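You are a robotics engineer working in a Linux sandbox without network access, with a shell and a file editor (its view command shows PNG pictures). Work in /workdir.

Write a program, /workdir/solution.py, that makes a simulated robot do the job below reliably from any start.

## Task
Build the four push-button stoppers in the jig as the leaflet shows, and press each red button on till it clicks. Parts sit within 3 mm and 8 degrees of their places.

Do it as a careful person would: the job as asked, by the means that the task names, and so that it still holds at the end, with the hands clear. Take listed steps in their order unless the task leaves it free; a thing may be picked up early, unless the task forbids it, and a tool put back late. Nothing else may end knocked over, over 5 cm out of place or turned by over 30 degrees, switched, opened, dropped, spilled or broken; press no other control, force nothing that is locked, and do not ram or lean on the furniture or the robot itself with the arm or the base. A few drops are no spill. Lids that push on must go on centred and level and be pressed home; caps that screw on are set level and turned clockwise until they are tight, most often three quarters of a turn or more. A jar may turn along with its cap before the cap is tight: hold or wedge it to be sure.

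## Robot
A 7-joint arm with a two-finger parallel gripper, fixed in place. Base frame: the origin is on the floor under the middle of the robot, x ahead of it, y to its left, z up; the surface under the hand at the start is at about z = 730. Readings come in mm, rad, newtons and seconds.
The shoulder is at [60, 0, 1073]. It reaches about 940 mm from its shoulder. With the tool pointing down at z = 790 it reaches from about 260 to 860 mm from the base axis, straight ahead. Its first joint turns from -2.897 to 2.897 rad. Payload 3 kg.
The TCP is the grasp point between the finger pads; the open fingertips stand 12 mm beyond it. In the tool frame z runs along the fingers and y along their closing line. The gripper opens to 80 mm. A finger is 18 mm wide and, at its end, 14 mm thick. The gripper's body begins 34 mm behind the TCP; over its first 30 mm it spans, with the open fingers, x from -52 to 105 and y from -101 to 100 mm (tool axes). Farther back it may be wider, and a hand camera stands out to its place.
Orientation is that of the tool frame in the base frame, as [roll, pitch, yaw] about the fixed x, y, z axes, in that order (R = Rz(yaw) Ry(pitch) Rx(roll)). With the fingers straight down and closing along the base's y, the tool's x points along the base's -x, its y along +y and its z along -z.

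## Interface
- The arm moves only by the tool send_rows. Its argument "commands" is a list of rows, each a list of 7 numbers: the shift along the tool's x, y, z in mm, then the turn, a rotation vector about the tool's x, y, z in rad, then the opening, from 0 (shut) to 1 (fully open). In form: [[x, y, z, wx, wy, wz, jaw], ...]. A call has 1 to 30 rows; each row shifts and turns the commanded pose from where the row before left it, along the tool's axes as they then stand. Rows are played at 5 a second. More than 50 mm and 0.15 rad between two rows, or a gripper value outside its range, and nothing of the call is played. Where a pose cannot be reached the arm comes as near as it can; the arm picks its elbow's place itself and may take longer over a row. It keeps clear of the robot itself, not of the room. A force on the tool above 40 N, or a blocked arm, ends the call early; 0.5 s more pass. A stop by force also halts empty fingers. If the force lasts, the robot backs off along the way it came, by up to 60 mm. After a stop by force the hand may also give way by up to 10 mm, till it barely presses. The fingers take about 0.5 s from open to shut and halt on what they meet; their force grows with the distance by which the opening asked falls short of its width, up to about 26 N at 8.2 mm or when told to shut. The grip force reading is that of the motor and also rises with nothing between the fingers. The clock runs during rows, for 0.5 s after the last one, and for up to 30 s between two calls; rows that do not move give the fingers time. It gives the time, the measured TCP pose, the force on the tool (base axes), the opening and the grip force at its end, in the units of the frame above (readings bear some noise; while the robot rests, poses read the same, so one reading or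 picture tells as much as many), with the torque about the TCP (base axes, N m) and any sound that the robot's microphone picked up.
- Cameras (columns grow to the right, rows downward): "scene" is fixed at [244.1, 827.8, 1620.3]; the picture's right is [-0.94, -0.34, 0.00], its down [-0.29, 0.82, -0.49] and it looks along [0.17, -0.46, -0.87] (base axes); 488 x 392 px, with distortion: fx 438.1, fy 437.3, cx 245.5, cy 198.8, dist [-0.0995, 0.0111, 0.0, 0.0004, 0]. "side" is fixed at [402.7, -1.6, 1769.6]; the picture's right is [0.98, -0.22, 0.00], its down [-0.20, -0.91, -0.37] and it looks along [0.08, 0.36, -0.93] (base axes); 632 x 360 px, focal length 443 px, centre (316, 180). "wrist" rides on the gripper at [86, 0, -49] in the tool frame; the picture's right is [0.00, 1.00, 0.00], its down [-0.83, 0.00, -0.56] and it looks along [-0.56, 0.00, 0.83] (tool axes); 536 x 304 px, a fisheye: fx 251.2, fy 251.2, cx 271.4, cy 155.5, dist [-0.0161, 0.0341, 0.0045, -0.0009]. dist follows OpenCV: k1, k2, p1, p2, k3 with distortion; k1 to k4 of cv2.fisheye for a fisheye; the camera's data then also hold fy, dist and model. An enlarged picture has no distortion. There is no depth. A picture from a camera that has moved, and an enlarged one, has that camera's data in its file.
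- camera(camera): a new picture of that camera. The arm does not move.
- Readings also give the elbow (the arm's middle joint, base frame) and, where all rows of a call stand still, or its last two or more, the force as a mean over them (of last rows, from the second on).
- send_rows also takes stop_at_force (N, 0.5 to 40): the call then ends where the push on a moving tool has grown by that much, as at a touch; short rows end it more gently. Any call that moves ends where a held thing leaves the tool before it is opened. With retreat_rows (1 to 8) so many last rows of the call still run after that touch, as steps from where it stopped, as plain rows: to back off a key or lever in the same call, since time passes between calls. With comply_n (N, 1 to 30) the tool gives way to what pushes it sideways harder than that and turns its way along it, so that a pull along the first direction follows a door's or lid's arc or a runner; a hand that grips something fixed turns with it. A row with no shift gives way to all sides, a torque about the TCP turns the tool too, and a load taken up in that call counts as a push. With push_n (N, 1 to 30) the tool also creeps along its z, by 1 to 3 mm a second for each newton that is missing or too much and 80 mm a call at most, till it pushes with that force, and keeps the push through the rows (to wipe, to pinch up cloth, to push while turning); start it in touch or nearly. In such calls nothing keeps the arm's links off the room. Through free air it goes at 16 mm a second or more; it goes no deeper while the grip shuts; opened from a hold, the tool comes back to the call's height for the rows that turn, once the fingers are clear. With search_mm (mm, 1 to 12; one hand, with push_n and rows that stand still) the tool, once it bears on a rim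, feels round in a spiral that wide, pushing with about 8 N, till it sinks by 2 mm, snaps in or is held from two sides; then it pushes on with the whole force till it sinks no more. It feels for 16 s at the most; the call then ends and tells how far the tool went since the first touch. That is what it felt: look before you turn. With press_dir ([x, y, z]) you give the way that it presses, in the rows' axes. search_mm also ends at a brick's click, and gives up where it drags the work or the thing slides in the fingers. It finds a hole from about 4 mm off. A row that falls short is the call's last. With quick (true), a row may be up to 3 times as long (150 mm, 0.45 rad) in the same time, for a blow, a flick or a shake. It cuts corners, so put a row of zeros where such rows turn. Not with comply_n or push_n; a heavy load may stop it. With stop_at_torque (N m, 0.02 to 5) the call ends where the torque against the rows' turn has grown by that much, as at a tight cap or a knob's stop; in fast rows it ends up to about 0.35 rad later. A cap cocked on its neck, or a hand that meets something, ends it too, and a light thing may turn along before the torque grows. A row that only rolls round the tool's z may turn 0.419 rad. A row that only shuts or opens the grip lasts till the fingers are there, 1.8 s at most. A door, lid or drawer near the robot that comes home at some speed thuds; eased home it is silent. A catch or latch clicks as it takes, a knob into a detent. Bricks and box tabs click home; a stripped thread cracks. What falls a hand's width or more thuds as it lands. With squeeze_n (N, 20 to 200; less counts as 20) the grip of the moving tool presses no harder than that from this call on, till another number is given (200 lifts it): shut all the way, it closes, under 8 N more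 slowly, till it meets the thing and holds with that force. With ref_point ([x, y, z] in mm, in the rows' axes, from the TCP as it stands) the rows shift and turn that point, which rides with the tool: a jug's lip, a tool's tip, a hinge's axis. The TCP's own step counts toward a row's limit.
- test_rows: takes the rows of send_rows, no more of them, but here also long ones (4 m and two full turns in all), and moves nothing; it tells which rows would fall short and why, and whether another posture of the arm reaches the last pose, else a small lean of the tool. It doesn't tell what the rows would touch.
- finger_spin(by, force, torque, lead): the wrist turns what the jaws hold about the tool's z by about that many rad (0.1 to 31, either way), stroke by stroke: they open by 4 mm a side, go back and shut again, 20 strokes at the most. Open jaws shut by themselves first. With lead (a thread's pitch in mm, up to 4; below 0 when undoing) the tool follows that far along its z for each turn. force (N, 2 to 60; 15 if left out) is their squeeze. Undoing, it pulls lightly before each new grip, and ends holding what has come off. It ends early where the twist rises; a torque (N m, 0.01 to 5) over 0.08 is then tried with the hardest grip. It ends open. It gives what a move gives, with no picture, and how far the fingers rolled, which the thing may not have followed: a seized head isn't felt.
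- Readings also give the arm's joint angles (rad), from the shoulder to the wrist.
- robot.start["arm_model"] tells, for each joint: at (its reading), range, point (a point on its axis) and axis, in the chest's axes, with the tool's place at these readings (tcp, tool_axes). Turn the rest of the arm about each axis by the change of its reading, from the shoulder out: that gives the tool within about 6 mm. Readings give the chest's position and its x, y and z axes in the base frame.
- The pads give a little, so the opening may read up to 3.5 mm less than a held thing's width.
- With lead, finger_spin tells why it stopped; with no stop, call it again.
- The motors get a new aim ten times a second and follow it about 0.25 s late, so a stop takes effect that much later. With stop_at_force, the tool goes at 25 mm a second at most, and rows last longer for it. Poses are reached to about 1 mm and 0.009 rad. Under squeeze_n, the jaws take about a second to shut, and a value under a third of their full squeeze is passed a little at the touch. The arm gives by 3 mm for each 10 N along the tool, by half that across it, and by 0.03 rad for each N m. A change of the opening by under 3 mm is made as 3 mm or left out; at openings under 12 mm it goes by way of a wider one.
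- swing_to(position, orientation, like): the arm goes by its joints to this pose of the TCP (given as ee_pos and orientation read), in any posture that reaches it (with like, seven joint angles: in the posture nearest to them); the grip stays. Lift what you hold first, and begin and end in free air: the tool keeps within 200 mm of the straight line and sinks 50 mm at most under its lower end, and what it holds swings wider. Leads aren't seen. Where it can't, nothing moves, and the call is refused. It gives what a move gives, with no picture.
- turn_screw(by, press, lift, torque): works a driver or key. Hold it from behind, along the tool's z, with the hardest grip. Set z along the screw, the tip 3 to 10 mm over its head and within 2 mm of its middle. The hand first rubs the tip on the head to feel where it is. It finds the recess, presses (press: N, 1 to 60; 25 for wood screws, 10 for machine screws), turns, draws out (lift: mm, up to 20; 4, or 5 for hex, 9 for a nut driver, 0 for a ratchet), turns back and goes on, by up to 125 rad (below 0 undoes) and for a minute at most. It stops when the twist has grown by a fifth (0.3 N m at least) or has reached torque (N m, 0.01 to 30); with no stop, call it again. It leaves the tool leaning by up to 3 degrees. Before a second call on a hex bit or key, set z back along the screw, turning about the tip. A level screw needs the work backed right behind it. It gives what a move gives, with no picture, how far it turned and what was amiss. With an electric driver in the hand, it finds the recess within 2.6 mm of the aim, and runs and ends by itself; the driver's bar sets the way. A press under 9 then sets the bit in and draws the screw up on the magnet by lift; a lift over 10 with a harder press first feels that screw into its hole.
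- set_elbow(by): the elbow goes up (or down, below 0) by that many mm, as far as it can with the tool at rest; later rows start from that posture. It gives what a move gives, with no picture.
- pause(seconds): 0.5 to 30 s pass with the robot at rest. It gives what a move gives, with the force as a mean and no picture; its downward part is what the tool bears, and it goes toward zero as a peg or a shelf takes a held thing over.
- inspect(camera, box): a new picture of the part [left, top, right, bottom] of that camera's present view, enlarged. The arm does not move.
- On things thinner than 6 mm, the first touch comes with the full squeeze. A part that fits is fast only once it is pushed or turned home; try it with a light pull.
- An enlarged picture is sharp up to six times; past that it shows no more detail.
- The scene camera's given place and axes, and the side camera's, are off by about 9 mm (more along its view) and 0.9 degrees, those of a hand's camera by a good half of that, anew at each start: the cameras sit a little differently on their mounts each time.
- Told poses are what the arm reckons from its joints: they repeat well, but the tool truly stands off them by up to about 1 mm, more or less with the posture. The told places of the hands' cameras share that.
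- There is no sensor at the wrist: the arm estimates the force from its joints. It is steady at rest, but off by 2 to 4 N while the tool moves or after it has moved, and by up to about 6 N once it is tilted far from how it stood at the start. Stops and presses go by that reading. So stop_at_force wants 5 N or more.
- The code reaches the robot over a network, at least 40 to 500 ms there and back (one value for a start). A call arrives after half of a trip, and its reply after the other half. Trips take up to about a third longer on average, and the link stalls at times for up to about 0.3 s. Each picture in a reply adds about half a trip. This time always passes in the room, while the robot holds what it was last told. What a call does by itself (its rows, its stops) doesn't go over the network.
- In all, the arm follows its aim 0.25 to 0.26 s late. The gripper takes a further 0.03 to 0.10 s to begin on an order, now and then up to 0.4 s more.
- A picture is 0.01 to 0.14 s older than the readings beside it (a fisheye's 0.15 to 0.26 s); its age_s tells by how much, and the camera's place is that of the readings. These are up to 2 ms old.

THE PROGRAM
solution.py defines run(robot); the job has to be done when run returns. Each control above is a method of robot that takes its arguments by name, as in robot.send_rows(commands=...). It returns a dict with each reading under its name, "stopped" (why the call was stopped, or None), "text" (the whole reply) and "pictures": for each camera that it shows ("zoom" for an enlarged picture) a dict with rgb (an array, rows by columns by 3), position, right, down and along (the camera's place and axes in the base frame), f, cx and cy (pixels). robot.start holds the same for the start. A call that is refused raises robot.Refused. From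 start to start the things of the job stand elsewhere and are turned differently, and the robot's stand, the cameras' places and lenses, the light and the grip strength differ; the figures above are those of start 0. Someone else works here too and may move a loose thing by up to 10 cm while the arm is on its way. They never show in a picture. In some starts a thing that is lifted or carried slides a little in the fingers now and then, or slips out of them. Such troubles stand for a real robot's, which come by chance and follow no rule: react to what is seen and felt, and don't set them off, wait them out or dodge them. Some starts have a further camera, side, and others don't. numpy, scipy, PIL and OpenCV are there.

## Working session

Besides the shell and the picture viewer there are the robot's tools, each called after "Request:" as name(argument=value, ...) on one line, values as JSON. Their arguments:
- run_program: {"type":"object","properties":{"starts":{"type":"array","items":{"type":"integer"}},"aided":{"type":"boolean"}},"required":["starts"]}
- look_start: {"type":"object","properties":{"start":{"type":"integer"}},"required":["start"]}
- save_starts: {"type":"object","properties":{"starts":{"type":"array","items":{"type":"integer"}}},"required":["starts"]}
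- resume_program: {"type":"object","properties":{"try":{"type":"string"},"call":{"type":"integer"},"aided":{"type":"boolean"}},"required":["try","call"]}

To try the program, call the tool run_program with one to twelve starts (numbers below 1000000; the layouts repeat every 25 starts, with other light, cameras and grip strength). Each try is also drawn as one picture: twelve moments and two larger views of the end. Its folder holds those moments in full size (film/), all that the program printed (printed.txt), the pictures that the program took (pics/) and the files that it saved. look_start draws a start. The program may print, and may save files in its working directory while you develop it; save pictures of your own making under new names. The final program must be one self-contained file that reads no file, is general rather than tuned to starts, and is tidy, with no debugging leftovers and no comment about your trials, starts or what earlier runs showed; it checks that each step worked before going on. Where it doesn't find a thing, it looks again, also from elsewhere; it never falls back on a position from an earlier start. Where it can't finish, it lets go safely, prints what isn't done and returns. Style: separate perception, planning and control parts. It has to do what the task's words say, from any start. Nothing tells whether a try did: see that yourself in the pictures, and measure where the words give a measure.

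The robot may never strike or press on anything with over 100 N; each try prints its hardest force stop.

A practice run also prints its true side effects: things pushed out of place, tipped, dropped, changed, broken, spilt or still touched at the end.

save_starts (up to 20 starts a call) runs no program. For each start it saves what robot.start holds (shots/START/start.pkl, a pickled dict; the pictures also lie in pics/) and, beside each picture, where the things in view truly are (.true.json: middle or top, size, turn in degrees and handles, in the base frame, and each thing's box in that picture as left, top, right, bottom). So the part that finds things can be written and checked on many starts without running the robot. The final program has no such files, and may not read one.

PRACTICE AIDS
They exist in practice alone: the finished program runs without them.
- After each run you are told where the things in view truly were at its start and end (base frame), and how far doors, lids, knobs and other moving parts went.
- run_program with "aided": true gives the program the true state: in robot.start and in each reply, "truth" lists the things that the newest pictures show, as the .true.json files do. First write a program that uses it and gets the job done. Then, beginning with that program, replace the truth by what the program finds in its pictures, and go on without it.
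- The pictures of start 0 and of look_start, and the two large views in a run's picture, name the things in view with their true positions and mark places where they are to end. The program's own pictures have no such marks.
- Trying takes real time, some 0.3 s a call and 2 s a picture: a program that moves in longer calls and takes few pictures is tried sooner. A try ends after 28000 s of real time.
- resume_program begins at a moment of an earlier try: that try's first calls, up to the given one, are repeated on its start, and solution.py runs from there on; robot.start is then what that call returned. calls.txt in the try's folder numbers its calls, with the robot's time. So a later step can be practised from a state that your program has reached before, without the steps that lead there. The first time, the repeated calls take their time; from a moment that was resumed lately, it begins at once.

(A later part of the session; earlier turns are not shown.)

```bash
cd /workdir; ls; ls src dev; wc -l src/*; cat mk.sh; cat src/a_model.py
```

```text
dev
mk.sh
pics
runs
shots
solution.py
src
start0
dev:
base.py
cache.pkl
cal0.pkl
calib0.py
cam.py
exp1.py
exp2.py
exp3.py
exp4.py
exp5.py
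exp6.py
fit.py
fk.py
kin.py
layouts.pkl
layouts.py
ld.py
leaf0.py
mont.py
prof.py
rep.py
show.sh
src_v2
t_cover.py
t_dbg.py
t_hold.py
t_perc.py
t_plan.py
t_surv.py
t_wall.py

src:
a_model.py
b_perception.py
c_planning.py
d_control.py
z_dev.py
  362 src/a_model.py
  491 src/b_perception.py
  221 src/c_planning.py
  411 src/d_control.py
   76 src/z_dev.py
 1561 total
#!/bin/sh
cd /workdir
if [ "$1" = final ]; then cat src/a_model.py src/b_perception.py src/c_planning.py src/d_control.py > solution.py
else cat src/a_model.py src/b_perception.py src/c_planning.py src/d_control.py src/z_dev.py $1 > solution.py; fi
python3 -c "import ast;ast.parse(open('solution.py').read())"; wc -l solution.py
"""Builds the four push-button stoppers in the jig, step by step as the leaflet shows.

Lengths are in mm, angles in rad and forces in N. Places are in the base frame.
"""
from dataclasses import dataclass, field, replace
from functools import cached_property

import cv2
import numpy as np
from scipy.ndimage import map_coordinates
from scipy.optimize import least_squares, minimize
from scipy.spatial import cKDTree
from scipy.spatial.transform import Rotation

# ======================================================================================
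# The things of the job
# ======================================================================================

X, Y, UP = np.eye(3)
TABLE_HEIGHT = 730.0
PLATE_LENGTH, PLATE_WIDTH, PLATE_HEIGHT = 340.0, 92.0, 10.0
NEST_PITCH = 75.0
CARD_WIDTH, CARD_LENGTH, CARD_LEAN = 425.0, 305.0, np.radians(30)


def unit(vector):
    return vector / (np.linalg.norm(vector, axis=-1, keepdims=True) + 1e-12)


def heading(angle):
    """Level unit vectors at these azimuths."""
    return np.stack([np.cos(angle), np.sin(angle), np.zeros_like(angle)], -1)


def azimuth(vector):
    return float(np.arctan2(vector[1], vector[0]))


def cross(a, b):
    return np.array([a[1] * b[2] - a[2] * b[1], a[2] * b[0] - a[0] * b[2], a[0] * b[1] - a[1] * b[0]])


def turn(rotation_vector):
    return Rotation.from_rotvec(rotation_vector).as_matrix()


def level_distance(a, b):
    return float(np.linalg.norm(a[:2] - b[:2]))


def lattice(*axes):
    """All combinations of the given coordinates, as rows."""
    return np.stack(np.meshgrid(*axes, indexing="ij"), -1).reshape(-1, len(axes)).astype(float)


class Turned:
    """A solid of revolution about z, given by its (r, z) outline."""

    def __init__(self, outline, crisp_from=0.0):
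        self.outline = np.array(outline, float)
        self.radius, self.height = self.outline.max(0)
        self.crisp_from = crisp_from          # edges under this height are not matched
        self.variants = [self]
        section = np.zeros((int(self.height * 10) + 2, int(self.radius * 10) + 2), np.uint8)
        cv2.fillPoly(section, [np.round(self.outline * 160).astype(np.int32)], 1, shift=4)
        self.section = cv2.erode(section, np.ones((3, 3), np.uint8)) > 0
        rim = heading(np.linspace(0, 2 * np.pi, 16, endpoint=False))
        self.skin = np.vstack([rim * np.flatnonzero(section[round(z * 10)]).max() / 10 + z * UP
                               for z in np.linspace(0, self.height, int(self.height / 4) + 2)])
        across = np.arange(-self.radius, self.radius, 2.0)
        flesh = lattice(across, across, np.arange(1, self.height, 3.0))
        self.flesh = flesh[self.contains(flesh)]

    def contains(self, points):
        rows, columns = self.section.shape
        r = np.round(np.hypot(points[..., 0], points[..., 1]) * 10).astype(int)
        z = np.round(points[..., 2] * 10).astype(int)
        within = (z > 0) & (z < rows) & (r < columns)
        return within & self.section[np.clip(z, 0, rows - 1), np.minimum(r, columns - 1)]

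    def edges(self, eye, step):
        """Points and tangents of the rims and outlines that are seen from eye."""
        points, tangents = [], []
        eye_radius = np.hypot(eye[0], eye[1])
        for (r, z), (next_r, next_z) in zip(self.outline, np.roll(self.outline, -1, 0)):
            if r <= 0 or z < self.crisp_from:
                continue
            angles = np.linspace(0, 2 * np.pi, max(12, int(2 * np.pi * r / step)), endpoint=False)
            points.append(r * heading(angles) + z * UP)
            tangents.append(heading(angles + np.pi / 2))
            if next_r == r and next_z - z > 2.5 and eye_radius > r:
                wall = np.outer(np.arange(z + step, next_z - step / 2, step), UP)
                for side in (-1, 1):
                    points.append(wall + r * heading(azimuth(eye) + side * np.arccos(r / eye_radius)))
                    tangents.append(np.tile(UP, (len(wall), 1)))
        points, tangents = np.vstack(points), np.vstack(tangents)
        rays = points[:, None] + unit(eye - points)[:, None] * 0.25 * 1.12 ** np.arange(50)[:, None]
        seen = ~self.contains(rays).any(1)
        return points[seen], tangents[seen]


class Coil(Turned):
    """The spring: a sleeve as a solid, a helix of wire to the eye."""

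    TURNS, WIRE = 5, 0.72

    def __init__(self, phase=None):
        super().__init__([(6.3, 0), (7.9, 0), (7.9, 13.6), (6.3, 13.6)])
        self.phase = phase
        if phase is None:
            self.variants = [Coil(p) for p in np.arange(8) * np.pi / 4]

    def edges(self, eye, step):
        turns = np.arange(0, self.TURNS, step / 40) - self.TURNS / 2
        rise = np.interp(abs(turns), [0, .25, .75, 1.25, 1.75, 2.25, 2.5], [0, .8, 2.35, 3.8, 5.15, 5.8, 6.0])
        wire = 7.1 * heading(2 * np.pi * turns + self.phase) + np.outer(6.8 + np.sign(turns) * rise, UP)
        tangents, sight = unit(np.gradient(wire, axis=0)), unit(eye - wire)
        across = self.WIRE * unit(np.cross(tangents, sight))
        points, tangents, sight = np.vstack([wire + across, wire - across]), np.tile(tangents, (2, 1)), np.tile(sight, (2, 1))
        gaps = wire[None] - points[:, None]
        ahead = (gaps * sight[:, None]).sum(-1)
        covered = (ahead > 1.5) & ((gaps ** 2).sum(-1) - ahead ** 2 < self.WIRE ** 2)
        seen = ~covered.any(1)
        return points[seen], tangents[seen]


STEM_OUTLINE = [(0, 0), (15.4, 0), (16, 0.6), (16, 4), (5.8, 4), (5.8, 42.2), (5.2, 43), (4.8, 43),
                (4.8, 54.6), (3.4, 56), (0, 56)]
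STEM_TIP = Turned(STEM_OUTLINE, crisp_from=41)
NEST_RING = Turned([(16.6, 0), (24, 0), (24, 8.3), (23.3, 9), (18.2, 9), (16.6, 7.4)])
BODY_SHAPE = Turned([(6.3, 0), (19, 0), (20.5, 2), (20.5, 19), (24, 19), (25, 20), (25, 37), (24, 38),
                     (18.9, 38), (17.7, 36.8), (17.7, 22), (6.3, 22)], crisp_from=20)
SEAL_SHAPE = Turned([(7.4, 0), (14.2, 0), (15, 0.8), (15, 8.2), (14.2, 9), (7.4, 9), (6.4, 8), (6.4, 1)])
BUTTON_SHAPE = Turned([(0, 6), (5, 6), (5, 0), (15.6, 0), (17, 1.4), (17, 15.5), (15.4, 17), (0, 17)])


@dataclass(frozen=True, eq=False)
class Kind:
    name: str
    shape: Turned
    width: float          # across the band by which it is held
    hub: float            # height of that band's middle over its foot
    grip: float           # height of the TCP over its foot while it is put in
    seat: float           # height of its foot over the plate when it is home
    let_go: float         # the same where the fingers open; from there it slides home
    face: tuple           # height, inner and outer radius of the face that shows from above
    tint: tuple           # weights of log red, green and blue that set it off from the table
    contrast: float       # the least that it stands out by
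    squeeze: float = 200
    squash: float = 0.0   # share of its width that it loses in the grip
    reversible: bool = False


STEM = Kind("stem", Turned(STEM_OUTLINE), 11.6, hub=28, grip=38, seat=0, let_go=1,
            face=(4, 7, 14.5), tint=(0, 0, 1), contrast=0.25)
SEAL = Kind("seal", SEAL_SHAPE, 30, hub=4.5, grip=13.7, seat=4, let_go=17,
            face=(9, 8, 13.5), tint=(-1, 0, 1), contrast=0.5, squeeze=20, squash=0.05, reversible=True)
CREAM_BODY = Kind("cream body", BODY_SHAPE, 50, hub=28.5, grip=30, seat=13, let_go=14.5,
                  face=(38, 19.5, 23.5), tint=(0, 0, 1), contrast=0.2)
BLACK_BODY = replace(CREAM_BODY, name="black body", face=(38, 12, 23.5), tint=(-1, 0, 0), contrast=0.35)
SPRING = Kind("spring", Coil(), 15.8, hub=6.8, grip=14.5, seat=35, let_go=50,
              face=(7, 0, 9), tint=(0, 0, 0), contrast=0.02, squeeze=20, reversible=True)
BUTTON = Kind("button", BUTTON_SHAPE, 34, hub=8.5, grip=17.5, seat=50, let_go=50,
              face=(17, 0, 14), tint=(1, -0.5, -0.5), contrast=0.2)
KINDS = (CREAM_BODY, BLACK_BODY, STEM, SEAL, BUTTON, SPRING)


@dataclass(eq=False)
class Part:
    """A part at a pose: foot is the middle of its underside, the last of its axes points up it."""
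    kind: Kind
    foot: np.ndarray
    axes: np.ndarray = field(default_factory=lambda: np.eye(3))
    score: float = 0.0        # the share of its edges that was seen
    evidence: float = 0.0     # the length of those edges, less that of the ones that were not

    @classmethod
    def about(cls, kind, middle, axes):
        return cls(kind, middle - axes[:, 2] * kind.shape.height / 2, axes)

    @property
    def middle(self):
        return self.foot + self.axes[:, 2] * self.kind.shape.height / 2

    @property
    def tilt(self):
        cosine = abs(self.axes[2, 2]) if self.kind.reversible else self.axes[2, 2]
        return float(np.arccos(np.clip(cosine, -1, 1)))

    @property
    def bottom(self):
        return self.skin()[:, 2].min()

    def moved(self, shift):
        return replace(self, foot=self.foot + shift)

    def skin(self):
        return self.foot + self.kind.shape.skin @ self.axes.T

    def contains(self, points):
        return self.kind.shape.contains((points - self.foot) @ self.axes)


@dataclass(eq=False)
class Nest:
    name: str
    floor: np.ndarray
    axis: np.ndarray                              # where the next part is to be centred
    parts: list = field(default_factory=list)

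    def contains(self, points):
        inside = NEST_RING.contains(points - self.floor)
        for part in self.parts:
            inside |= part.contains(points)
        return inside

    def skin(self):
        return np.vstack([self.floor + NEST_RING.skin] + [part.skin() for part in self.parts])


class Jig:
    """The plate with its four nests. It gives the frame (right, away, up) of the table."""

    def __init__(self, origin, facing):
        self.origin, self.facing = np.array(origin, float), facing
        self.axes = np.stack([heading(facing - np.pi / 2), heading(facing), UP], 1)
        self.table = self.origin[2]
        floors = [self.place([(i - 1.5) * NEST_PITCH, 0, PLATE_HEIGHT]) for i in range(4)]
        self.nests = [Nest(name, floor, floor.copy()) for name, floor in zip("ABCD", floors)]

    def place(self, local):
        return self.origin + np.asarray(local, float) @ self.axes.T

    def local(self, points):
        return (points - self.origin) @ self.axes

    def plate(self, height=PLATE_HEIGHT):
        return self.place(lattice(np.linspace(-0.5, 0.5, 35) * PLATE_LENGTH,
                                  np.linspace(-0.5, 0.5, 10) * PLATE_WIDTH, [height]))

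    def ground(self, points, margin=0.0):
        """The height of the table or of the plate under the points."""
        on_plate = (abs(self.local(points)[..., :2]) < np.array([PLATE_LENGTH, PLATE_WIDTH]) / 2 + margin).all(-1)
        return self.table + PLATE_HEIGHT * on_plate


@dataclass
class Card:
    """The leaflet, a card that leans back on a prop; foot is the middle of its lower edge."""
    foot: np.ndarray
    facing: float
    lean: float = CARD_LEAN

    def place(self, right, up):
        slope = heading(self.facing) * np.sin(self.lean) + UP * np.cos(self.lean)
        return self.foot + np.multiply.outer(right, heading(self.facing - np.pi / 2)) + np.multiply.outer(up, slope)

    def skin(self):
        right, up = lattice(np.linspace(-0.5, 0.5, 36) * CARD_WIDTH, np.linspace(0, CARD_LENGTH, 26)).T
        front = self.place(right, up)
        ends = front[abs(right) > 0.49 * CARD_WIDTH]
        behind = [ends + heading(self.facing) * depth for depth in np.arange(15, 230, 15)]
        behind = [p[(p - self.foot) @ heading(self.facing) < 230] for p in behind]
        return np.vstack([front] + behind)


@dataclass
class Table:
    """The table's edges, from the jig's middle; walls holds -1 or 1 for each side that stands against one."""
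    left: float
    right: float
    near: float
    far: float
    walls: list
    colour: np.ndarray        # log red, green and blue

    @property
    def area(self):
        return np.array([self.left + 8, self.right - 8, self.near + 12, self.far])

    def wall_gaps(self, right):
        """How far a place so far right is from each wall."""
        return [2 + (self.right - right if side > 0 else right - self.left) for side in self.walls]


@dataclass
class Scene:
    """What is known of the workplace."""
    jig: Jig
    table: Table
    card: Card
    loose: list = field(default_factory=list)
    failed: list = field(default_factory=list)      # poses at which a grasp did not work


@dataclass
class Pose:
    """A pose of the tool whose closing line is level.

    The hand camera looks towards the azimuth yaw; lean swings the fingers that way.
    """
    at: np.ndarray
    yaw: float
    lean: float = 0.0

    @cached_property
    def axes(self):
        ahead, sine, cosine = heading(self.yaw), np.sin(self.lean), np.cos(self.lean)
        return np.stack([-ahead * cosine - UP * sine, heading(self.yaw + np.pi / 2), ahead * sine - UP * cosine], 1)

    def moved(self, shift):
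        return replace(self, at=self.at + shift)

    def at_height(self, z):
        return self.moved((z - self.at[2]) * UP)

    def is_like(self, other):
        return level_distance(self.at, other.at) < 15 and abs(self.yaw - other.yaw) < 0.4 and abs(self.lean - other.lean) < 0.1

    def towards(self, other, share):
        return Pose(self.at + share * (other.at - self.at), self.yaw + share * (other.yaw - self.yaw),
                    self.lean + share * (other.lean - self.lean))

    def steps_to(self, other, step, angle):
        swing = np.hypot(other.yaw - self.yaw, other.lean - self.lean)
        count = int(np.ceil(max(np.linalg.norm(other.at - self.at) / step, swing / angle, 1e-6)))
        return [self.towards(other, (i + 1) / count) for i in range(count)]


def finger_boxes(opening):
    """Lower and upper corners of the fingers' pads and shanks in the tool frame."""
    half = opening / 2
    return np.array([[(-9, half, -9), (9, half + 14, 12)], [(-9, -half - 14, -9), (9, -half, 12)],
                     [(-11, half, -34), (11, half + 27, -9)], [(-11, -half - 27, -34), (11, -half, -9)]], float)


HAND_BOXES = np.array([[(-14, -101, -52), (14, 101, -34)], [(-19, -101, -100), (19, 101, -52)],     # palm
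                       [(-30, -58, -100), (30, 58, -34)],
                       [(-53, -20, -100), (88, 20, -44)], [(-40, -40, -100), (40, 40, -44)],         # camera mount
                       [(60, -22, -110), (101, 22, -53)], [(60, -22, -110), (110, 22, -63)],         # camera
                       [(-28, -88, -160), (28, 88, -100)]], float)                                   # flange
CUBE = lattice([0, 1], [0, 1], [0, 1])


def box_corners(boxes):
    return boxes[:, :1] + CUBE * (boxes[:, 1:] - boxes[:, :1])


@dataclass
class Block:
    """A box that rides with the tool and hides part of a picture."""
    pose: Pose
    box: np.ndarray

    def contains(self, points):
        local = (points - self.pose.at) @ self.pose.axes
        return ((local > self.box[0] - [1.5, 0, 0]) & (local < self.box[1] + [1.5, 0, 1])).all(-1)

    def skin(self):
        return self.pose.at + box_corners(self.box[None] + [[-2], [2]])[0] @ self.pose.axes.T
```

```bash
cd /workdir; cat src/b_perception.py | head -520
```

```text
# ======================================================================================
# Perception
# ======================================================================================

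SLIDE = np.eye(6)[:2]         # twists (shift, turn) of a part that stays upright at its height
FREE = np.diag([1, 1, 1, 0.06, 0.06, 0.06])       # and of one that may lie in any way
GOOD_FIT = 0.4                # share of its edges that confirms a part where it is expected
SURE_FIT = 0.5                # and that shows a part where none was known
DEPTH_IN_USE = 330.0          # how far behind the jig parts are sought


class View:
    """A picture with its camera; correction is the mount's error (shift, turn) in the camera's axes."""

    def __init__(self, picture, correction=np.zeros(6), covers=()):
        self.rgb = np.asarray(picture["rgb"])
        self.covers = list(covers)            # the fingers, and what they hold
        self.size = np.array(self.rgb.shape[1::-1])
        self.focal = np.array([picture["f"], picture.get("fy", picture["f"])])
        self.centre = np.array([picture["cx"], picture["cy"]]) - 0.5
        self.model, self.dist = picture.get("model"), picture.get("dist")
        left, _, right = np.linalg.svd(np.array([picture["right"], picture["down"], picture["along"]], float).T)
        self.told = np.array(picture["position"], float), left @ right
        self.log = np.log(self.rgb.astype(np.float32) + 20)
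        self.slopes = {}
        self.correct(correction)

    def correct(self, correction):
        position, axes = self.told
        self.eye, self.axes = position + axes @ correction[:3], axes @ turn(correction[3:])
        return self

    def project(self, points):
        local = (np.asarray(points, float) - self.eye) @ self.axes
        if self.model == "fisheye":
            off_axis = np.linalg.norm(local[..., :2], axis=-1, keepdims=True)
            angle = np.minimum(np.arctan2(off_axis, local[..., 2:]), 1.5)
            flat = unit(local[..., :2]) * angle * np.polyval([*self.dist[3::-1], 1], angle ** 2)
        else:
            flat = local[..., :2] / np.maximum(local[..., 2:], 1.0)
            if self.model is not None:
                square = np.minimum((flat ** 2).sum(-1, keepdims=True), 1.2)
                flat = flat * np.polyval([self.dist[4], self.dist[1], self.dist[0], 1], square)
        return flat * self.focal + self.centre

    def shows(self, pixels, margin=3):
        return ((pixels >= margin) & (pixels <= self.size - 1 - margin)).all(-1)

    def scale(self, point):
        """Pixels to a millimetre at a point."""
        return self.focal[0] / max((point - self.eye) @ self.axes[:, 2], 20.0)

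    def may_hide(self, thing, part):
        """Whether a thing comes near the line of sight to a part."""
        sight, offsets = unit(part.middle - self.eye), thing.skin() - self.eye
        aside = offsets - np.outer(offsets @ sight, sight)
        return np.linalg.norm(aside, axis=1).min() < np.hypot(part.kind.shape.radius, part.kind.shape.height / 2) + 15

    def edge_strength(self, pixels, normals, blur):
        blur = 1.4 ** max(0, round(np.log(blur) / np.log(1.4)))
        if blur not in self.slopes:
            smooth = cv2.GaussianBlur(self.log, (0, 0), blur) * (blur / 8)
            self.slopes[blur] = cv2.Sobel(smooth, -1, 1, 0), cv2.Sobel(smooth, -1, 0, 1)
        across, down = (read(slope, pixels) for slope in self.slopes[blur])
        return np.linalg.norm(across * normals[..., :1] + down * normals[..., 1:], axis=-1)

    def normals(self, points, tangents):
        pixels = self.project(points)
        along = unit(self.project(points + 0.1 * tangents) - pixels)
        return pixels, np.stack([along[:, 1], -along[:, 0]], -1)

    def paint(self, mask, points, value, grow=0):
        hull = cv2.convexHull(np.clip(self.project(points), -2e4, 2e4).astype(np.int32))
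        cv2.fillConvexPoly(mask, hull, value)
        if grow:
            cv2.polylines(mask, [hull], True, value, int(2 * grow) + 1)


def read(image, pixels):
    """The image's values at a two-dimensional array of pixels."""
    pixels = pixels.astype(np.float32)
    return cv2.remap(image, pixels[..., 0], pixels[..., 1], cv2.INTER_LINEAR)


def annulus(inner, outer, cell):
    span = np.arange(-int(outer / cell), int(outer / cell) + 1) * cell
    radius = np.hypot(*np.meshgrid(span, span))
    mask = ((radius >= inner) & (radius <= outer)).astype(np.float32)
    return mask / mask.sum()


def peaks(response, least, spacing, count):
    """Indices of the highest local maxima."""
    found = np.argwhere((response == cv2.dilate(response, np.ones((spacing, spacing)))) & (response > least))
    return [tuple(index) for index in found[np.argsort(-response[tuple(found.T)])][:count]]


def blueness(rgb):
    rgb = rgb.astype(np.float32)
    return np.clip((rgb[..., 2] - rgb[..., :2].mean(-1)) / (rgb.mean(-1) + 25), 0, 0.6)


def find_jig(view, table):
    """The row of four blue nests, roughly, or None."""
    cell = 3.0
    xs, ys = np.arange(-300, 1100, cell), np.arange(-1000, 1000, cell)
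    ground = lattice(xs, ys, [table + PLATE_HEIGHT + 2]).reshape(len(xs), len(ys), 3)
    blue = read(blueness(view.rgb), view.project(ground))
    response = cv2.filter2D(blue, -1, annulus(16, 25, cell)) - (
        cv2.filter2D(blue, -1, annulus(0, 11, cell)) + cv2.filter2D(blue, -1, annulus(29, 33, cell))) / 2
    rings = np.array(peaks(response, 0.03, 9, 14), float)
    rows = []
    for i, first in enumerate(rings):
        for last in rings[:i]:
            if abs(np.linalg.norm(last - first) * cell - 3 * NEST_PITCH) < 25:
                strength = map_coordinates(response, np.linspace(first, last, 4).T, order=1)
                rows.append((strength.mean() + strength.min(), strength.min(), first, last))
    if not rows:
        return None
    _, weakest, first, last = max(rows, key=lambda row: row[0])
    if weakest < 0.01:
        return None
    origin = np.array([*((first + last) / 2 * cell + [xs[0], ys[0]]), table])
    facing = azimuth(last - first) + np.pi / 2
    return Jig(origin, azimuth(heading(facing) * np.sign(heading(facing) @ origin)))


def nest_edges(jig, eye):
    """Points where the nests stand against the bright plate, and the directions off the blue."""
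    points, outward = [], []
    arc = np.linspace(-1.2, 1.2, 24)
    for nest in jig.nests:
        near = azimuth(eye - nest.floor)
        for radius, z, angles, sign in ((24, 8.3, near + np.pi + arc, 1), (24, 0, near + arc, 1),
                                        (16.6, 7.4, near + 0.6 * arc, -1), (16.6, 0, near + np.pi + 0.6 * arc, -1)):
            points.append(nest.floor + radius * heading(angles) + z * UP)
            outward.append(sign * heading(angles))
    return np.vstack(points), np.vstack(outward)


def calibrate(views, jig):
    """The hand camera's mounting error and the exact jig, from views of the empty nests.

    Also gives the median distance, in pixels, of the edges from where they should be.
    """
    def unpack(state):
        return state[:6], Jig(jig.origin + state[6:9], jig.facing + state[9])

    rim = np.vstack([nest.floor + 21 * heading(np.linspace(0, 2 * np.pi, 24)) + 4 * UP for nest in jig.nests])
    shifts = lattice(np.arange(-36, 37), np.arange(-36, 37))[:, None]
    seen = []
    for view in views:
        blue = cv2.GaussianBlur(np.minimum(blueness(view.rgb), 0.3), (0, 0), 3)
        tried = view.project(rim) + shifts
        seen.append(tried[read(blue, tried).mean(1).argmax()])

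    def coarse_misfit(state):
        errors = [(view.correct(state[:6]).project(rim + state[6:9]) - pixels).ravel() for view, pixels in zip(views, seen)]
        return np.concatenate(errors + [state[:3] * 0.3, state[3:6] * 200, state[8:9]])

    state = np.append(least_squares(coarse_misfit, np.zeros(9)).x, 0.0)
    brightness = [cv2.GaussianBlur(view.rgb[..., :2].sum(-1, dtype=np.float32), (0, 0), 0.7) for view in views]
    for reach in (8, 5, 3, 2, 2):
        correction, found = unpack(state)
        matches = []
        for view, image in zip(views, brightness):
            points, outward = nest_edges(found, view.correct(correction).eye)
            pixels, normals = view.normals(points, np.cross(UP, outward))
            normals *= np.sign(((view.project(points + 0.1 * outward) - pixels) * normals).sum(1))[:, None]
            offsets = np.arange(-reach - 0.5, reach + 0.51, 0.25)
            lines = pixels[:, None] + normals[:, None] * offsets[:, None]
            profile = map_coordinates(image, lines[..., ::-1].transpose(2, 0, 1), order=3)
            rise = profile[:, 4:] - profile[:, :-4]
            best = rise.argmax(1)
            usable = (best > 0) & (best < rise.shape[1] - 1) & (rise.max(1) > 15) & view.shows(pixels, 10)
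            matches.append((pixels + normals * offsets[2:-2][best][:, None], normals, usable))

        def misfit(state):
            correction, trial = unpack(state)
            errors = [((view.correct(correction).project(nest_edges(trial, view.eye)[0]) - pixels) * normals).sum(1)[usable]
                      for view, (pixels, normals, usable) in zip(views, matches)]
            return np.concatenate(errors + [np.full(20, trial.table - jig.table)])

        result = least_squares(misfit, state, loss="soft_l1", f_scale=0.5, x_scale=[1] * 3 + [0.003] * 3 + [1] * 3 + [0.01])
        state = result.x
    return (*unpack(state), float(np.median(abs(result.fun))) if len(result.fun) > 600 else np.inf)


def find_table(view, jig):
    """The table's edges and the pale walls that it stands against, or None."""
    image = cv2.GaussianBlur(view.log, (0, 0), 0.6)
    edges, walls = [], []
    for side, outward, along, least in ((-1, -X, np.outer(np.linspace(-200, 20, 40), Y), 260),
                                        (1, X, np.outer(np.linspace(-200, 20, 40), Y), 260),
                                        (0, -Y, np.outer(np.linspace(-380, 380, 40), X), 100)):
        offsets = np.arange(least, least + 400.0)
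        pixels = view.project(jig.place(offsets[:, None, None] * outward + along))
        values, shown = read(image, pixels), view.shows(pixels)
        steps = (values[8:] - values[:-8]) * (shown[8:] & shown[:-8])[..., None]
        strength = np.median(np.linalg.norm(steps, axis=-1), axis=1)
        if strength.max() < 0.25:
            return None
        first = np.argmax(strength > 0.25)
        edge = first + strength[first:first + 12].argmax()
        edges.append((offsets[edge] + 4) * outward.sum())
        beyond = values[edge + 10:edge + 40].mean(0) - values[max(edge - 30, 0):edge - 2].mean(0)
        if side and np.median(beyond.min(-1)) > 0.05:
            walls.append(side)
    top = view.project(jig.place(lattice(np.linspace(-300, 300, 20), np.linspace(-180, -70, 6), [0])))
    return Table(*edges, DEPTH_IN_USE, walls, np.median(read(image, top[None])[0], axis=0))


def find_card(views, jig):
    """The leaflet, by its foot and lower sides against the dark table, or None."""
    images = [cv2.GaussianBlur(view.log[..., 2], (0, 0), 0.8) for view in views]
    along, up = np.linspace(-0.48, 0.48, 50) * CARD_WIDTH, np.linspace(5, 110, 15)

    def card_at(state):
        return Card(jig.place([state[0], state[1], 0]), jig.facing + state[2])

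    def misfit(state, gap):
        card, steps = card_at(state), []
        inner, outer = (np.vstack([card.place(along, np.full(50, 1 + inset))]
                                  + [card.place(np.full(15, side * (CARD_WIDTH / 2 - inset)), up) for side in (-1, 1)])
                        for inset in (gap, -gap))
        for view, image in zip(views, images):
            pixels = view.project(np.stack([inner, outer]))
            values = read(image, pixels)
            steps.append(np.clip(values[0] - values[1], -0.2, 0.5) * view.shows(pixels).all(0))
        return -np.mean(steps)

    guesses = lattice(np.arange(-200, 201, 16), np.arange(90, 300, 8), np.radians(np.arange(-15, 16, 3)))
    state = min(guesses, key=lambda guess: misfit(guess, 7))
    for gap in (5, 2.5):
        simplex = state + np.vstack([np.zeros(3), np.diag([1, 1, 0.004]) * gap])
        result = minimize(misfit, state, args=(gap,), method="Nelder-Mead", options={"initial_simplex": simplex})
        state = result.x
    return card_at(state) if result.fun < -0.2 else None


def read_body_order(view, card):
    """The bodies of nests A to D in the leaflet's step 4, each drawn over a red arrow, or None."""
    cell = 0.5
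    right, up = np.meshgrid(np.arange(100, 205, cell), np.arange(235, 165, -cell))
    panel = read(view.log, view.project(card.place(right, up)))
    panel = panel - np.percentile(panel.reshape(-1, 3), 75, axis=0)
    red = panel[..., 0] - panel[..., 1:].mean(-1)
    count, _, boxes, middles = cv2.connectedComponentsWithStats((red > max(0.25, 0.5 * red.max())).astype(np.uint8))
    arrows = sorted(range(1, count), key=lambda i: -boxes[i, cv2.CC_STAT_AREA])[:4]
    arrows.sort(key=lambda i: middles[i, 0])
    if len(arrows) < 4 or np.ptp(np.diff(middles[arrows, 0])) * cell > 4:
        return None
    shades = []
    for i in arrows:
        column, top = int(middles[i, 0]), boxes[i, cv2.CC_STAT_TOP]
        shades.append(np.mean(panel[max(0, top - 18):max(1, top - 4), max(0, column - 8):column + 9, 1]))
    ranked = np.sort(shades)
    if not ranked[2] - ranked[1] > 0.2:
        return None
    return [BLACK_BODY if shade <= ranked[1] else CREAM_BODY for shade in shades]


def visible_edges(view, shape, part, step, covers):
    """A shape's edges at a part's pose that the view shows, from its foot in the base's axes."""
    points, tangents = shape.edges((view.eye - part.foot) @ part.axes, step)
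    points, tangents = points @ part.axes.T, tangents @ part.axes.T
    pixels = view.project(points + part.foot)
    cells = np.round(pixels / max(0.7 * step * view.scale(part.foot), 1.0)) @ [1, 1e4]
    distinct = np.unique(cells, return_index=True)[1]
    distinct = distinct[view.shows(pixels[distinct])]
    points, tangents = points[distinct], tangents[distinct]
    sight, seen = unit(view.eye - points - part.foot), np.ones(len(points), bool)
    for cover in view.covers + list(covers):
        if view.may_hide(cover, part):
            seen &= ~cover.contains((points + part.foot)[:, None] + sight[:, None] * np.arange(1, 110, 1.5)[:, None]).any(1)
    return points[seen], tangents[seen]


def search_shape(view, shape, part, reach, covers):
    """The part, shifted level by up to reach to where the shape meets most edges."""
    points, tangents = visible_edges(view, shape, part, 1.5, covers)
    if len(points) < 12:
        return replace(part, score=0.0, evidence=-np.inf)
    foot, (_, normals) = part.foot, view.normals(points + part.foot, tangents)
    for cell, count in ((reach / 8, 8), (reach / 32, 4)):
        steps = np.arange(-count, count + 1) * cell
        shifts = lattice(steps, steps, [0])[:, None]
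        strength = view.edge_strength(view.project(points + foot + shifts), normals[None], cell * view.scale(foot) * 0.6)
        scores = (strength / (strength + 0.04)).mean(1)
        foot = foot + shifts[scores.argmax(), 0]
    return replace(part, foot=foot, score=scores.max(), evidence=(scores.max() - 0.3) * len(points))


def match_edges(view, middle, arms, tangents, spread, twists):
    """Finds the picture's edges near the given ones.

    Gives how far off they lie, how far to trust each, whether it counts as seen, and how each twist moves it.
    """
    pixels, normals = view.normals(middle + arms, tangents)
    offsets = np.arange(-2 * spread, 2 * spread + 0.1, 0.25)
    strength = view.edge_strength(pixels[:, None] + normals[:, None] * offsets[:, None], normals[:, None], 1)
    inner, offsets = strength[:, 1:-1], offsets[1:-1]
    ridge = inner * ((inner >= strength[:, :-2]) & (inner > strength[:, 2:]))
    best = (ridge / (ridge + 0.03) * np.exp(-0.5 * (offsets / spread) ** 2)).argmax(1)
    errors, ridge = offsets[best], ridge[np.arange(len(best)), best]
    weights = (ridge / (ridge + 0.03)) ** 2 / (1 + (2 * errors / spread) ** 2)
    slopes = np.stack([((view.project(middle + arms + 0.01 * (twist[:3] + np.cross(twist[3:], arms))) - pixels)
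                        * normals).sum(1) * 100 for twist in twists], 1)
    return errors, weights, (abs(errors) < 1.5) & (ridge > 0.015), slopes


def refine_shape(views, shape, part, twists, covers):
    """The part, moved along the twists till the shape lies on the pictures' edges."""
    edges = [visible_edges(view, shape, part, 0.7, covers) for view in views]
    if min(len(points) for points, _ in edges) < 25:
        return replace(part, score=0.0, evidence=-np.inf)
    middle, swing = part.middle, np.eye(3)
    for spread in (4, 3, 3, 2, 2, 1.5, 1.5):
        matches = [match_edges(view, middle, (points + part.foot - part.middle) @ swing.T, tangents @ swing.T, spread, twists)
                   for view, (points, tangents) in zip(views, edges)]
        errors, weights, seen, slopes = (np.concatenate(column) for column in zip(*matches))
        step = np.linalg.solve(slopes.T @ (slopes * weights[:, None]) + np.eye(len(twists)), slopes.T @ (weights * errors)) @ twists
        middle, swing = middle + step[:3], turn(step[3:]) @ swing
    return replace(Part.about(part.kind, middle, swing @ part.axes), score=seen.mean(), evidence=0.7 * (seen - 0.4).sum())


def fit_part(view, part, reach, twists=SLIDE, covers=(), shape=None):
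    """The part's pose in a view, from a guess."""
    tries = [(search_shape(view, variant, part, reach, covers), variant) for variant in (shape or part.kind.shape).variants]
    tries.sort(key=lambda found: -found[0].score)
    return max((refine_shape([view], variant, found, twists, covers) for found, variant in tries[:3]), key=lambda fit: fit.score)


def fit_held(view, expected, tool):
    """The pose of a held part, which may have slid along the pads or swung between them."""
    squash = expected.kind.squash
    pressed = replace(expected, axes=tool @ np.diag([1 + 0.6 * squash, 1 - squash, 1]) @ tool.T @ expected.axes)
    twists = np.vstack([FREE[:3], np.concatenate([np.zeros(3), tool[:, 1] / 15])])

    def fit_from(drop, pitch):
        guess = Part.about(pressed.kind, pressed.middle - drop * UP, turn(pitch * tool[:, 1]) @ pressed.axes)
        return fit_part(view, fit_part(view, guess, 4, twists), 1, twists)

    best = fit_from(0, 0)
    if best.score < 0.55 or np.linalg.norm(best.foot - expected.foot) > 2.5:
        others = [fit_from(drop, pitch) for drop, pitch in ((3, 0), (6, 0), (11, 0), (-4, 0), (2, 0.3), (2, -0.3))]
        best = max([best] + others, key=lambda fit: fit.score + 0.06 * (fit is best))
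    left, _, right = np.linalg.svd(best.axes)
    return replace(best, axes=left @ right)


def mask_out(view, scene, things):
    """Mask of the picture without the things (each a set of points), the leaflet, the table's edge and the hand."""
    mask, table = np.ones(view.rgb.shape[:2], np.uint8), scene.table
    edge = scene.jig.place(lattice(np.linspace(table.left, table.right, 40), [table.near - 25, table.near + 4], [0]))
    for points in things + [scene.card.skin(), edge] + [cover.skin() for cover in view.covers]:
        ahead = points[(points - view.eye) @ view.axes[:, 2] > 15]
        if len(ahead) > 2:
            view.paint(mask, ahead, 0, grow=2 * view.scale(scene.jig.origin))
    return mask


def roughness(view):
    """How much fine detail there is about each pixel."""
    grey = view.log.mean(-1)
    return np.minimum(abs(cv2.GaussianBlur(grey, (0, 0), 0.8) - cv2.GaussianBlur(grey, (0, 0), 3.0)), 0.2)


class Ground:
    """An area (left, right, near, far) of the table at some height, as a view shows it."""

    CELL = 1.5

    def __init__(self, view, jig, area, height, mask):
        rights, aways = (np.arange(low - 40, high + 40, self.CELL) for low, high in (area[:2], area[2:]))
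        local = lattice(rights, aways, [height]).reshape(len(rights), len(aways), 3)
        self.inside = ((local[..., :2] >= area[::2]) & (local[..., :2] <= area[1::2])).all(-1)
        self.points = jig.place(local)
        self.pixels, self.scale = view.project(self.points), view.scale(self.points.mean((0, 1)))
        self.valid = read(mask.astype(np.float32), self.pixels)

    def mean(self, feature, inner, outer):
        """A feature's mean over a ring round each place, and the share of that ring that is seen."""
        values = read(cv2.GaussianBlur(feature, (0, 0), max(0.5, 0.5 * self.scale)), self.pixels) * self.valid
        kernel = annulus(inner, outer, self.CELL)
        share = cv2.filter2D(self.valid, -1, kernel)
        return cv2.filter2D(values, -1, kernel) / (share + 1e-3), share

    def best(self, response, least, count):
        return [self.points[index] for index in peaks(response * self.inside, least, 21, count)]


def likely_places(view, jig, kind, mask, area):
    """Feet of the places in an area where something stands out from the table as this kind does."""
    height, inner, outer = kind.face
    ground = Ground(view, jig, area, height, mask)
    feature = roughness(view) if kind is SPRING else view.log @ np.float32(kind.tint)
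    face, face_seen = ground.mean(feature, inner, outer)
    around, around_seen = ground.mean(feature, kind.shape.radius + 5, kind.shape.radius + 11)
    response = (face - (2 if kind is SPRING else 1) * around) * ((face_seen > 0.7) & (around_seen > 0.35))
    return [point - height * UP for point in ground.best(response, kind.contrast, 6)]


def has_tint(view, part, table):
    """Whether the picture has the part's colour where the part is taken to be."""
    if part.kind is SPRING:
        return True
    pixels = np.clip(view.project(part.foot + part.kind.shape.flesh @ part.axes.T), 0, view.size - 1)
    excess = read(view.log, pixels[None])[0] - table.colour
    colourful = np.median(abs(excess[:, 2] - excess[:, 0] - 0.2)) > 0.5
    return np.median(excess @ part.kind.tint) > part.kind.contrast and colourful <= (part.kind in (SEAL, BUTTON))


def is_right_way_up(view, part):
    """Whether a part that seems to stand upright does not rather stand on its head."""
    if part.kind.reversible or part.kind is STEM:
        return True
    return fit_part(view, Part.about(part.kind, part.middle, turn(np.pi * X)), 4).evidence < part.evidence


def overlap(part, other):
    return np.linalg.norm(part.middle - other.middle) < 0.7 * (part.kind.shape.radius + other.kind.shape.radius)


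def spot_parts(view, scene, area):
    """The parts that stand upright in an area (left, right, near, far) of the bare table."""
    mask, parts = mask_out(view, scene, [scene.jig.plate()] + [nest.skin() for nest in scene.jig.nests]), []
    for kinds in (KINDS[:-1], KINDS[-1:]):          # the slight springs are sought in what is left
        fits = [fit_part(view, Part(kind, foot), 4 if kind is SPRING else 12)
                for kind in kinds for foot in likely_places(view, scene.jig, kind, mask, area)]
        for part in sorted(fits, key=lambda fit: -fit.evidence):
            if part.score < SURE_FIT or read(mask, view.project(part.skin())[None]).mean() < 0.7:
                continue
            if has_tint(view, part, scene.table) and not any(overlap(part, other) for other in parts):
                view.paint(mask, part.skin(), 0, grow=2 * view.scale(part.foot))
                if is_right_way_up(view, part):
                    parts.append(part)
    return parts


def attitudes(kind):
    """Axes for all the ways that a fallen part may lie."""
    tilts = (0, 22, 45, 68, 90) if kind.reversible else (0, 25, 50, 77, 102, 130, 155, 180)
    return [turn(angle * UP) @ turn(tilt * Y) for tilt in np.radians(tilts)
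            for angle in np.linspace(0, 2 * np.pi, 1 + int(20 * np.sin(tilt)), endpoint=False)]


def fit_any_way(view, scene, kind, middle, reach):
    """The likeliest poses of a part that lies in any way near a point, best first, each with its shape."""
    covers = scene.jig.nests + scene.loose
    tries = [(search_shape(view, shape, Part.about(kind, middle, axes), reach, covers), shape)
             for axes in attitudes(kind) for shape in kind.shape.variants[::3]]
    tries.sort(key=lambda found: -found[0].evidence)
    fits = [(refine_shape([view], shape, refine_shape([view], shape, part, FREE, covers), FREE, covers), shape)
            for part, shape in tries[:10]]
    return sorted((fit for fit in fits if has_tint(view, fit[0], scene.table)), key=lambda fit: -fit[0].evidence)


def suspect_places(view, scene, kind, area):
    """Points in an area where a fallen part of this kind seems to lie, the likeliest first."""
    jig = scene.jig
    corners = jig.place(np.array([(-1, -1, 1), (1, -1, 1), (1, 1, 1), (-1, 1, 1)]) * [PLATE_LENGTH / 2, PLATE_WIDTH / 2, PLATE_HEIGHT])
    rim = [np.array([a, b, a - PLATE_HEIGHT * UP, b - PLATE_HEIGHT * UP]) for a, b in zip(corners, np.roll(corners, 1, 0))]
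    known = [thing.skin() for thing in scene.loose + [part for nest in jig.nests for part in nest.parts]]
    mask = mask_out(view, scene, rim + known + [nest.floor + NEST_RING.skin for nest in jig.nests])
    ground = Ground(view, jig, area, 5 + kind.shape.radius * 0.7, mask)
    detail, seen = ground.mean(roughness(view), 0, kind.shape.radius + 3)
    places = ground.best(detail * seen, 0.006, 5)
    for nest in jig.nests:
        if (abs(jig.local(nest.floor)[:2] - np.reshape(area, (2, 2)).mean(1)) < 50).all():
            places.append(nest.floor + (55 if nest.parts else 28) * UP)
    fits = [fit for place in places for fit, _ in fit_any_way(view, scene, kind, place, kind.shape.radius + 6)[:1]]
    return [fit.middle for fit in sorted(fits, key=lambda fit: -fit.evidence) if fit.score > GOOD_FIT]


def fit_fallen(views, scene, kind, middle):
    """The pose of a part near a point, from views of it from two sides; or None."""
    covers, fits = scene.jig.nests + scene.loose, []
    for view, other in (views, views[::-1]):
        for part, shape in fit_any_way(view, scene, kind, middle, kind.shape.radius + 6)[:4]:
            ray = unit(part.middle - view.eye)
            along = [search_shape(other, shape, part.moved(ray * depth), 1.5, covers) for depth in np.arange(-36, 37, 2.0)]
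            depth = (max(along, key=lambda fit: fit.score).foot - part.foot) @ ray
            fit = refine_shape(views, shape, part.moved(ray * depth), FREE, covers)
            fits += [refine_shape(views, variant, fit, FREE, covers) for variant in kind.shape.variants]
    taken = scene.loose + [part for nest in scene.jig.nests for part in nest.parts if part.kind is kind]
    fits = [fit for fit in fits if fit.score > GOOD_FIT and fit.bottom > scene.jig.table - 4
            and not any(np.linalg.norm(fit.middle - other.middle) < 6 for other in taken)]
    return max(fits, key=lambda fit: fit.evidence, default=None)
```

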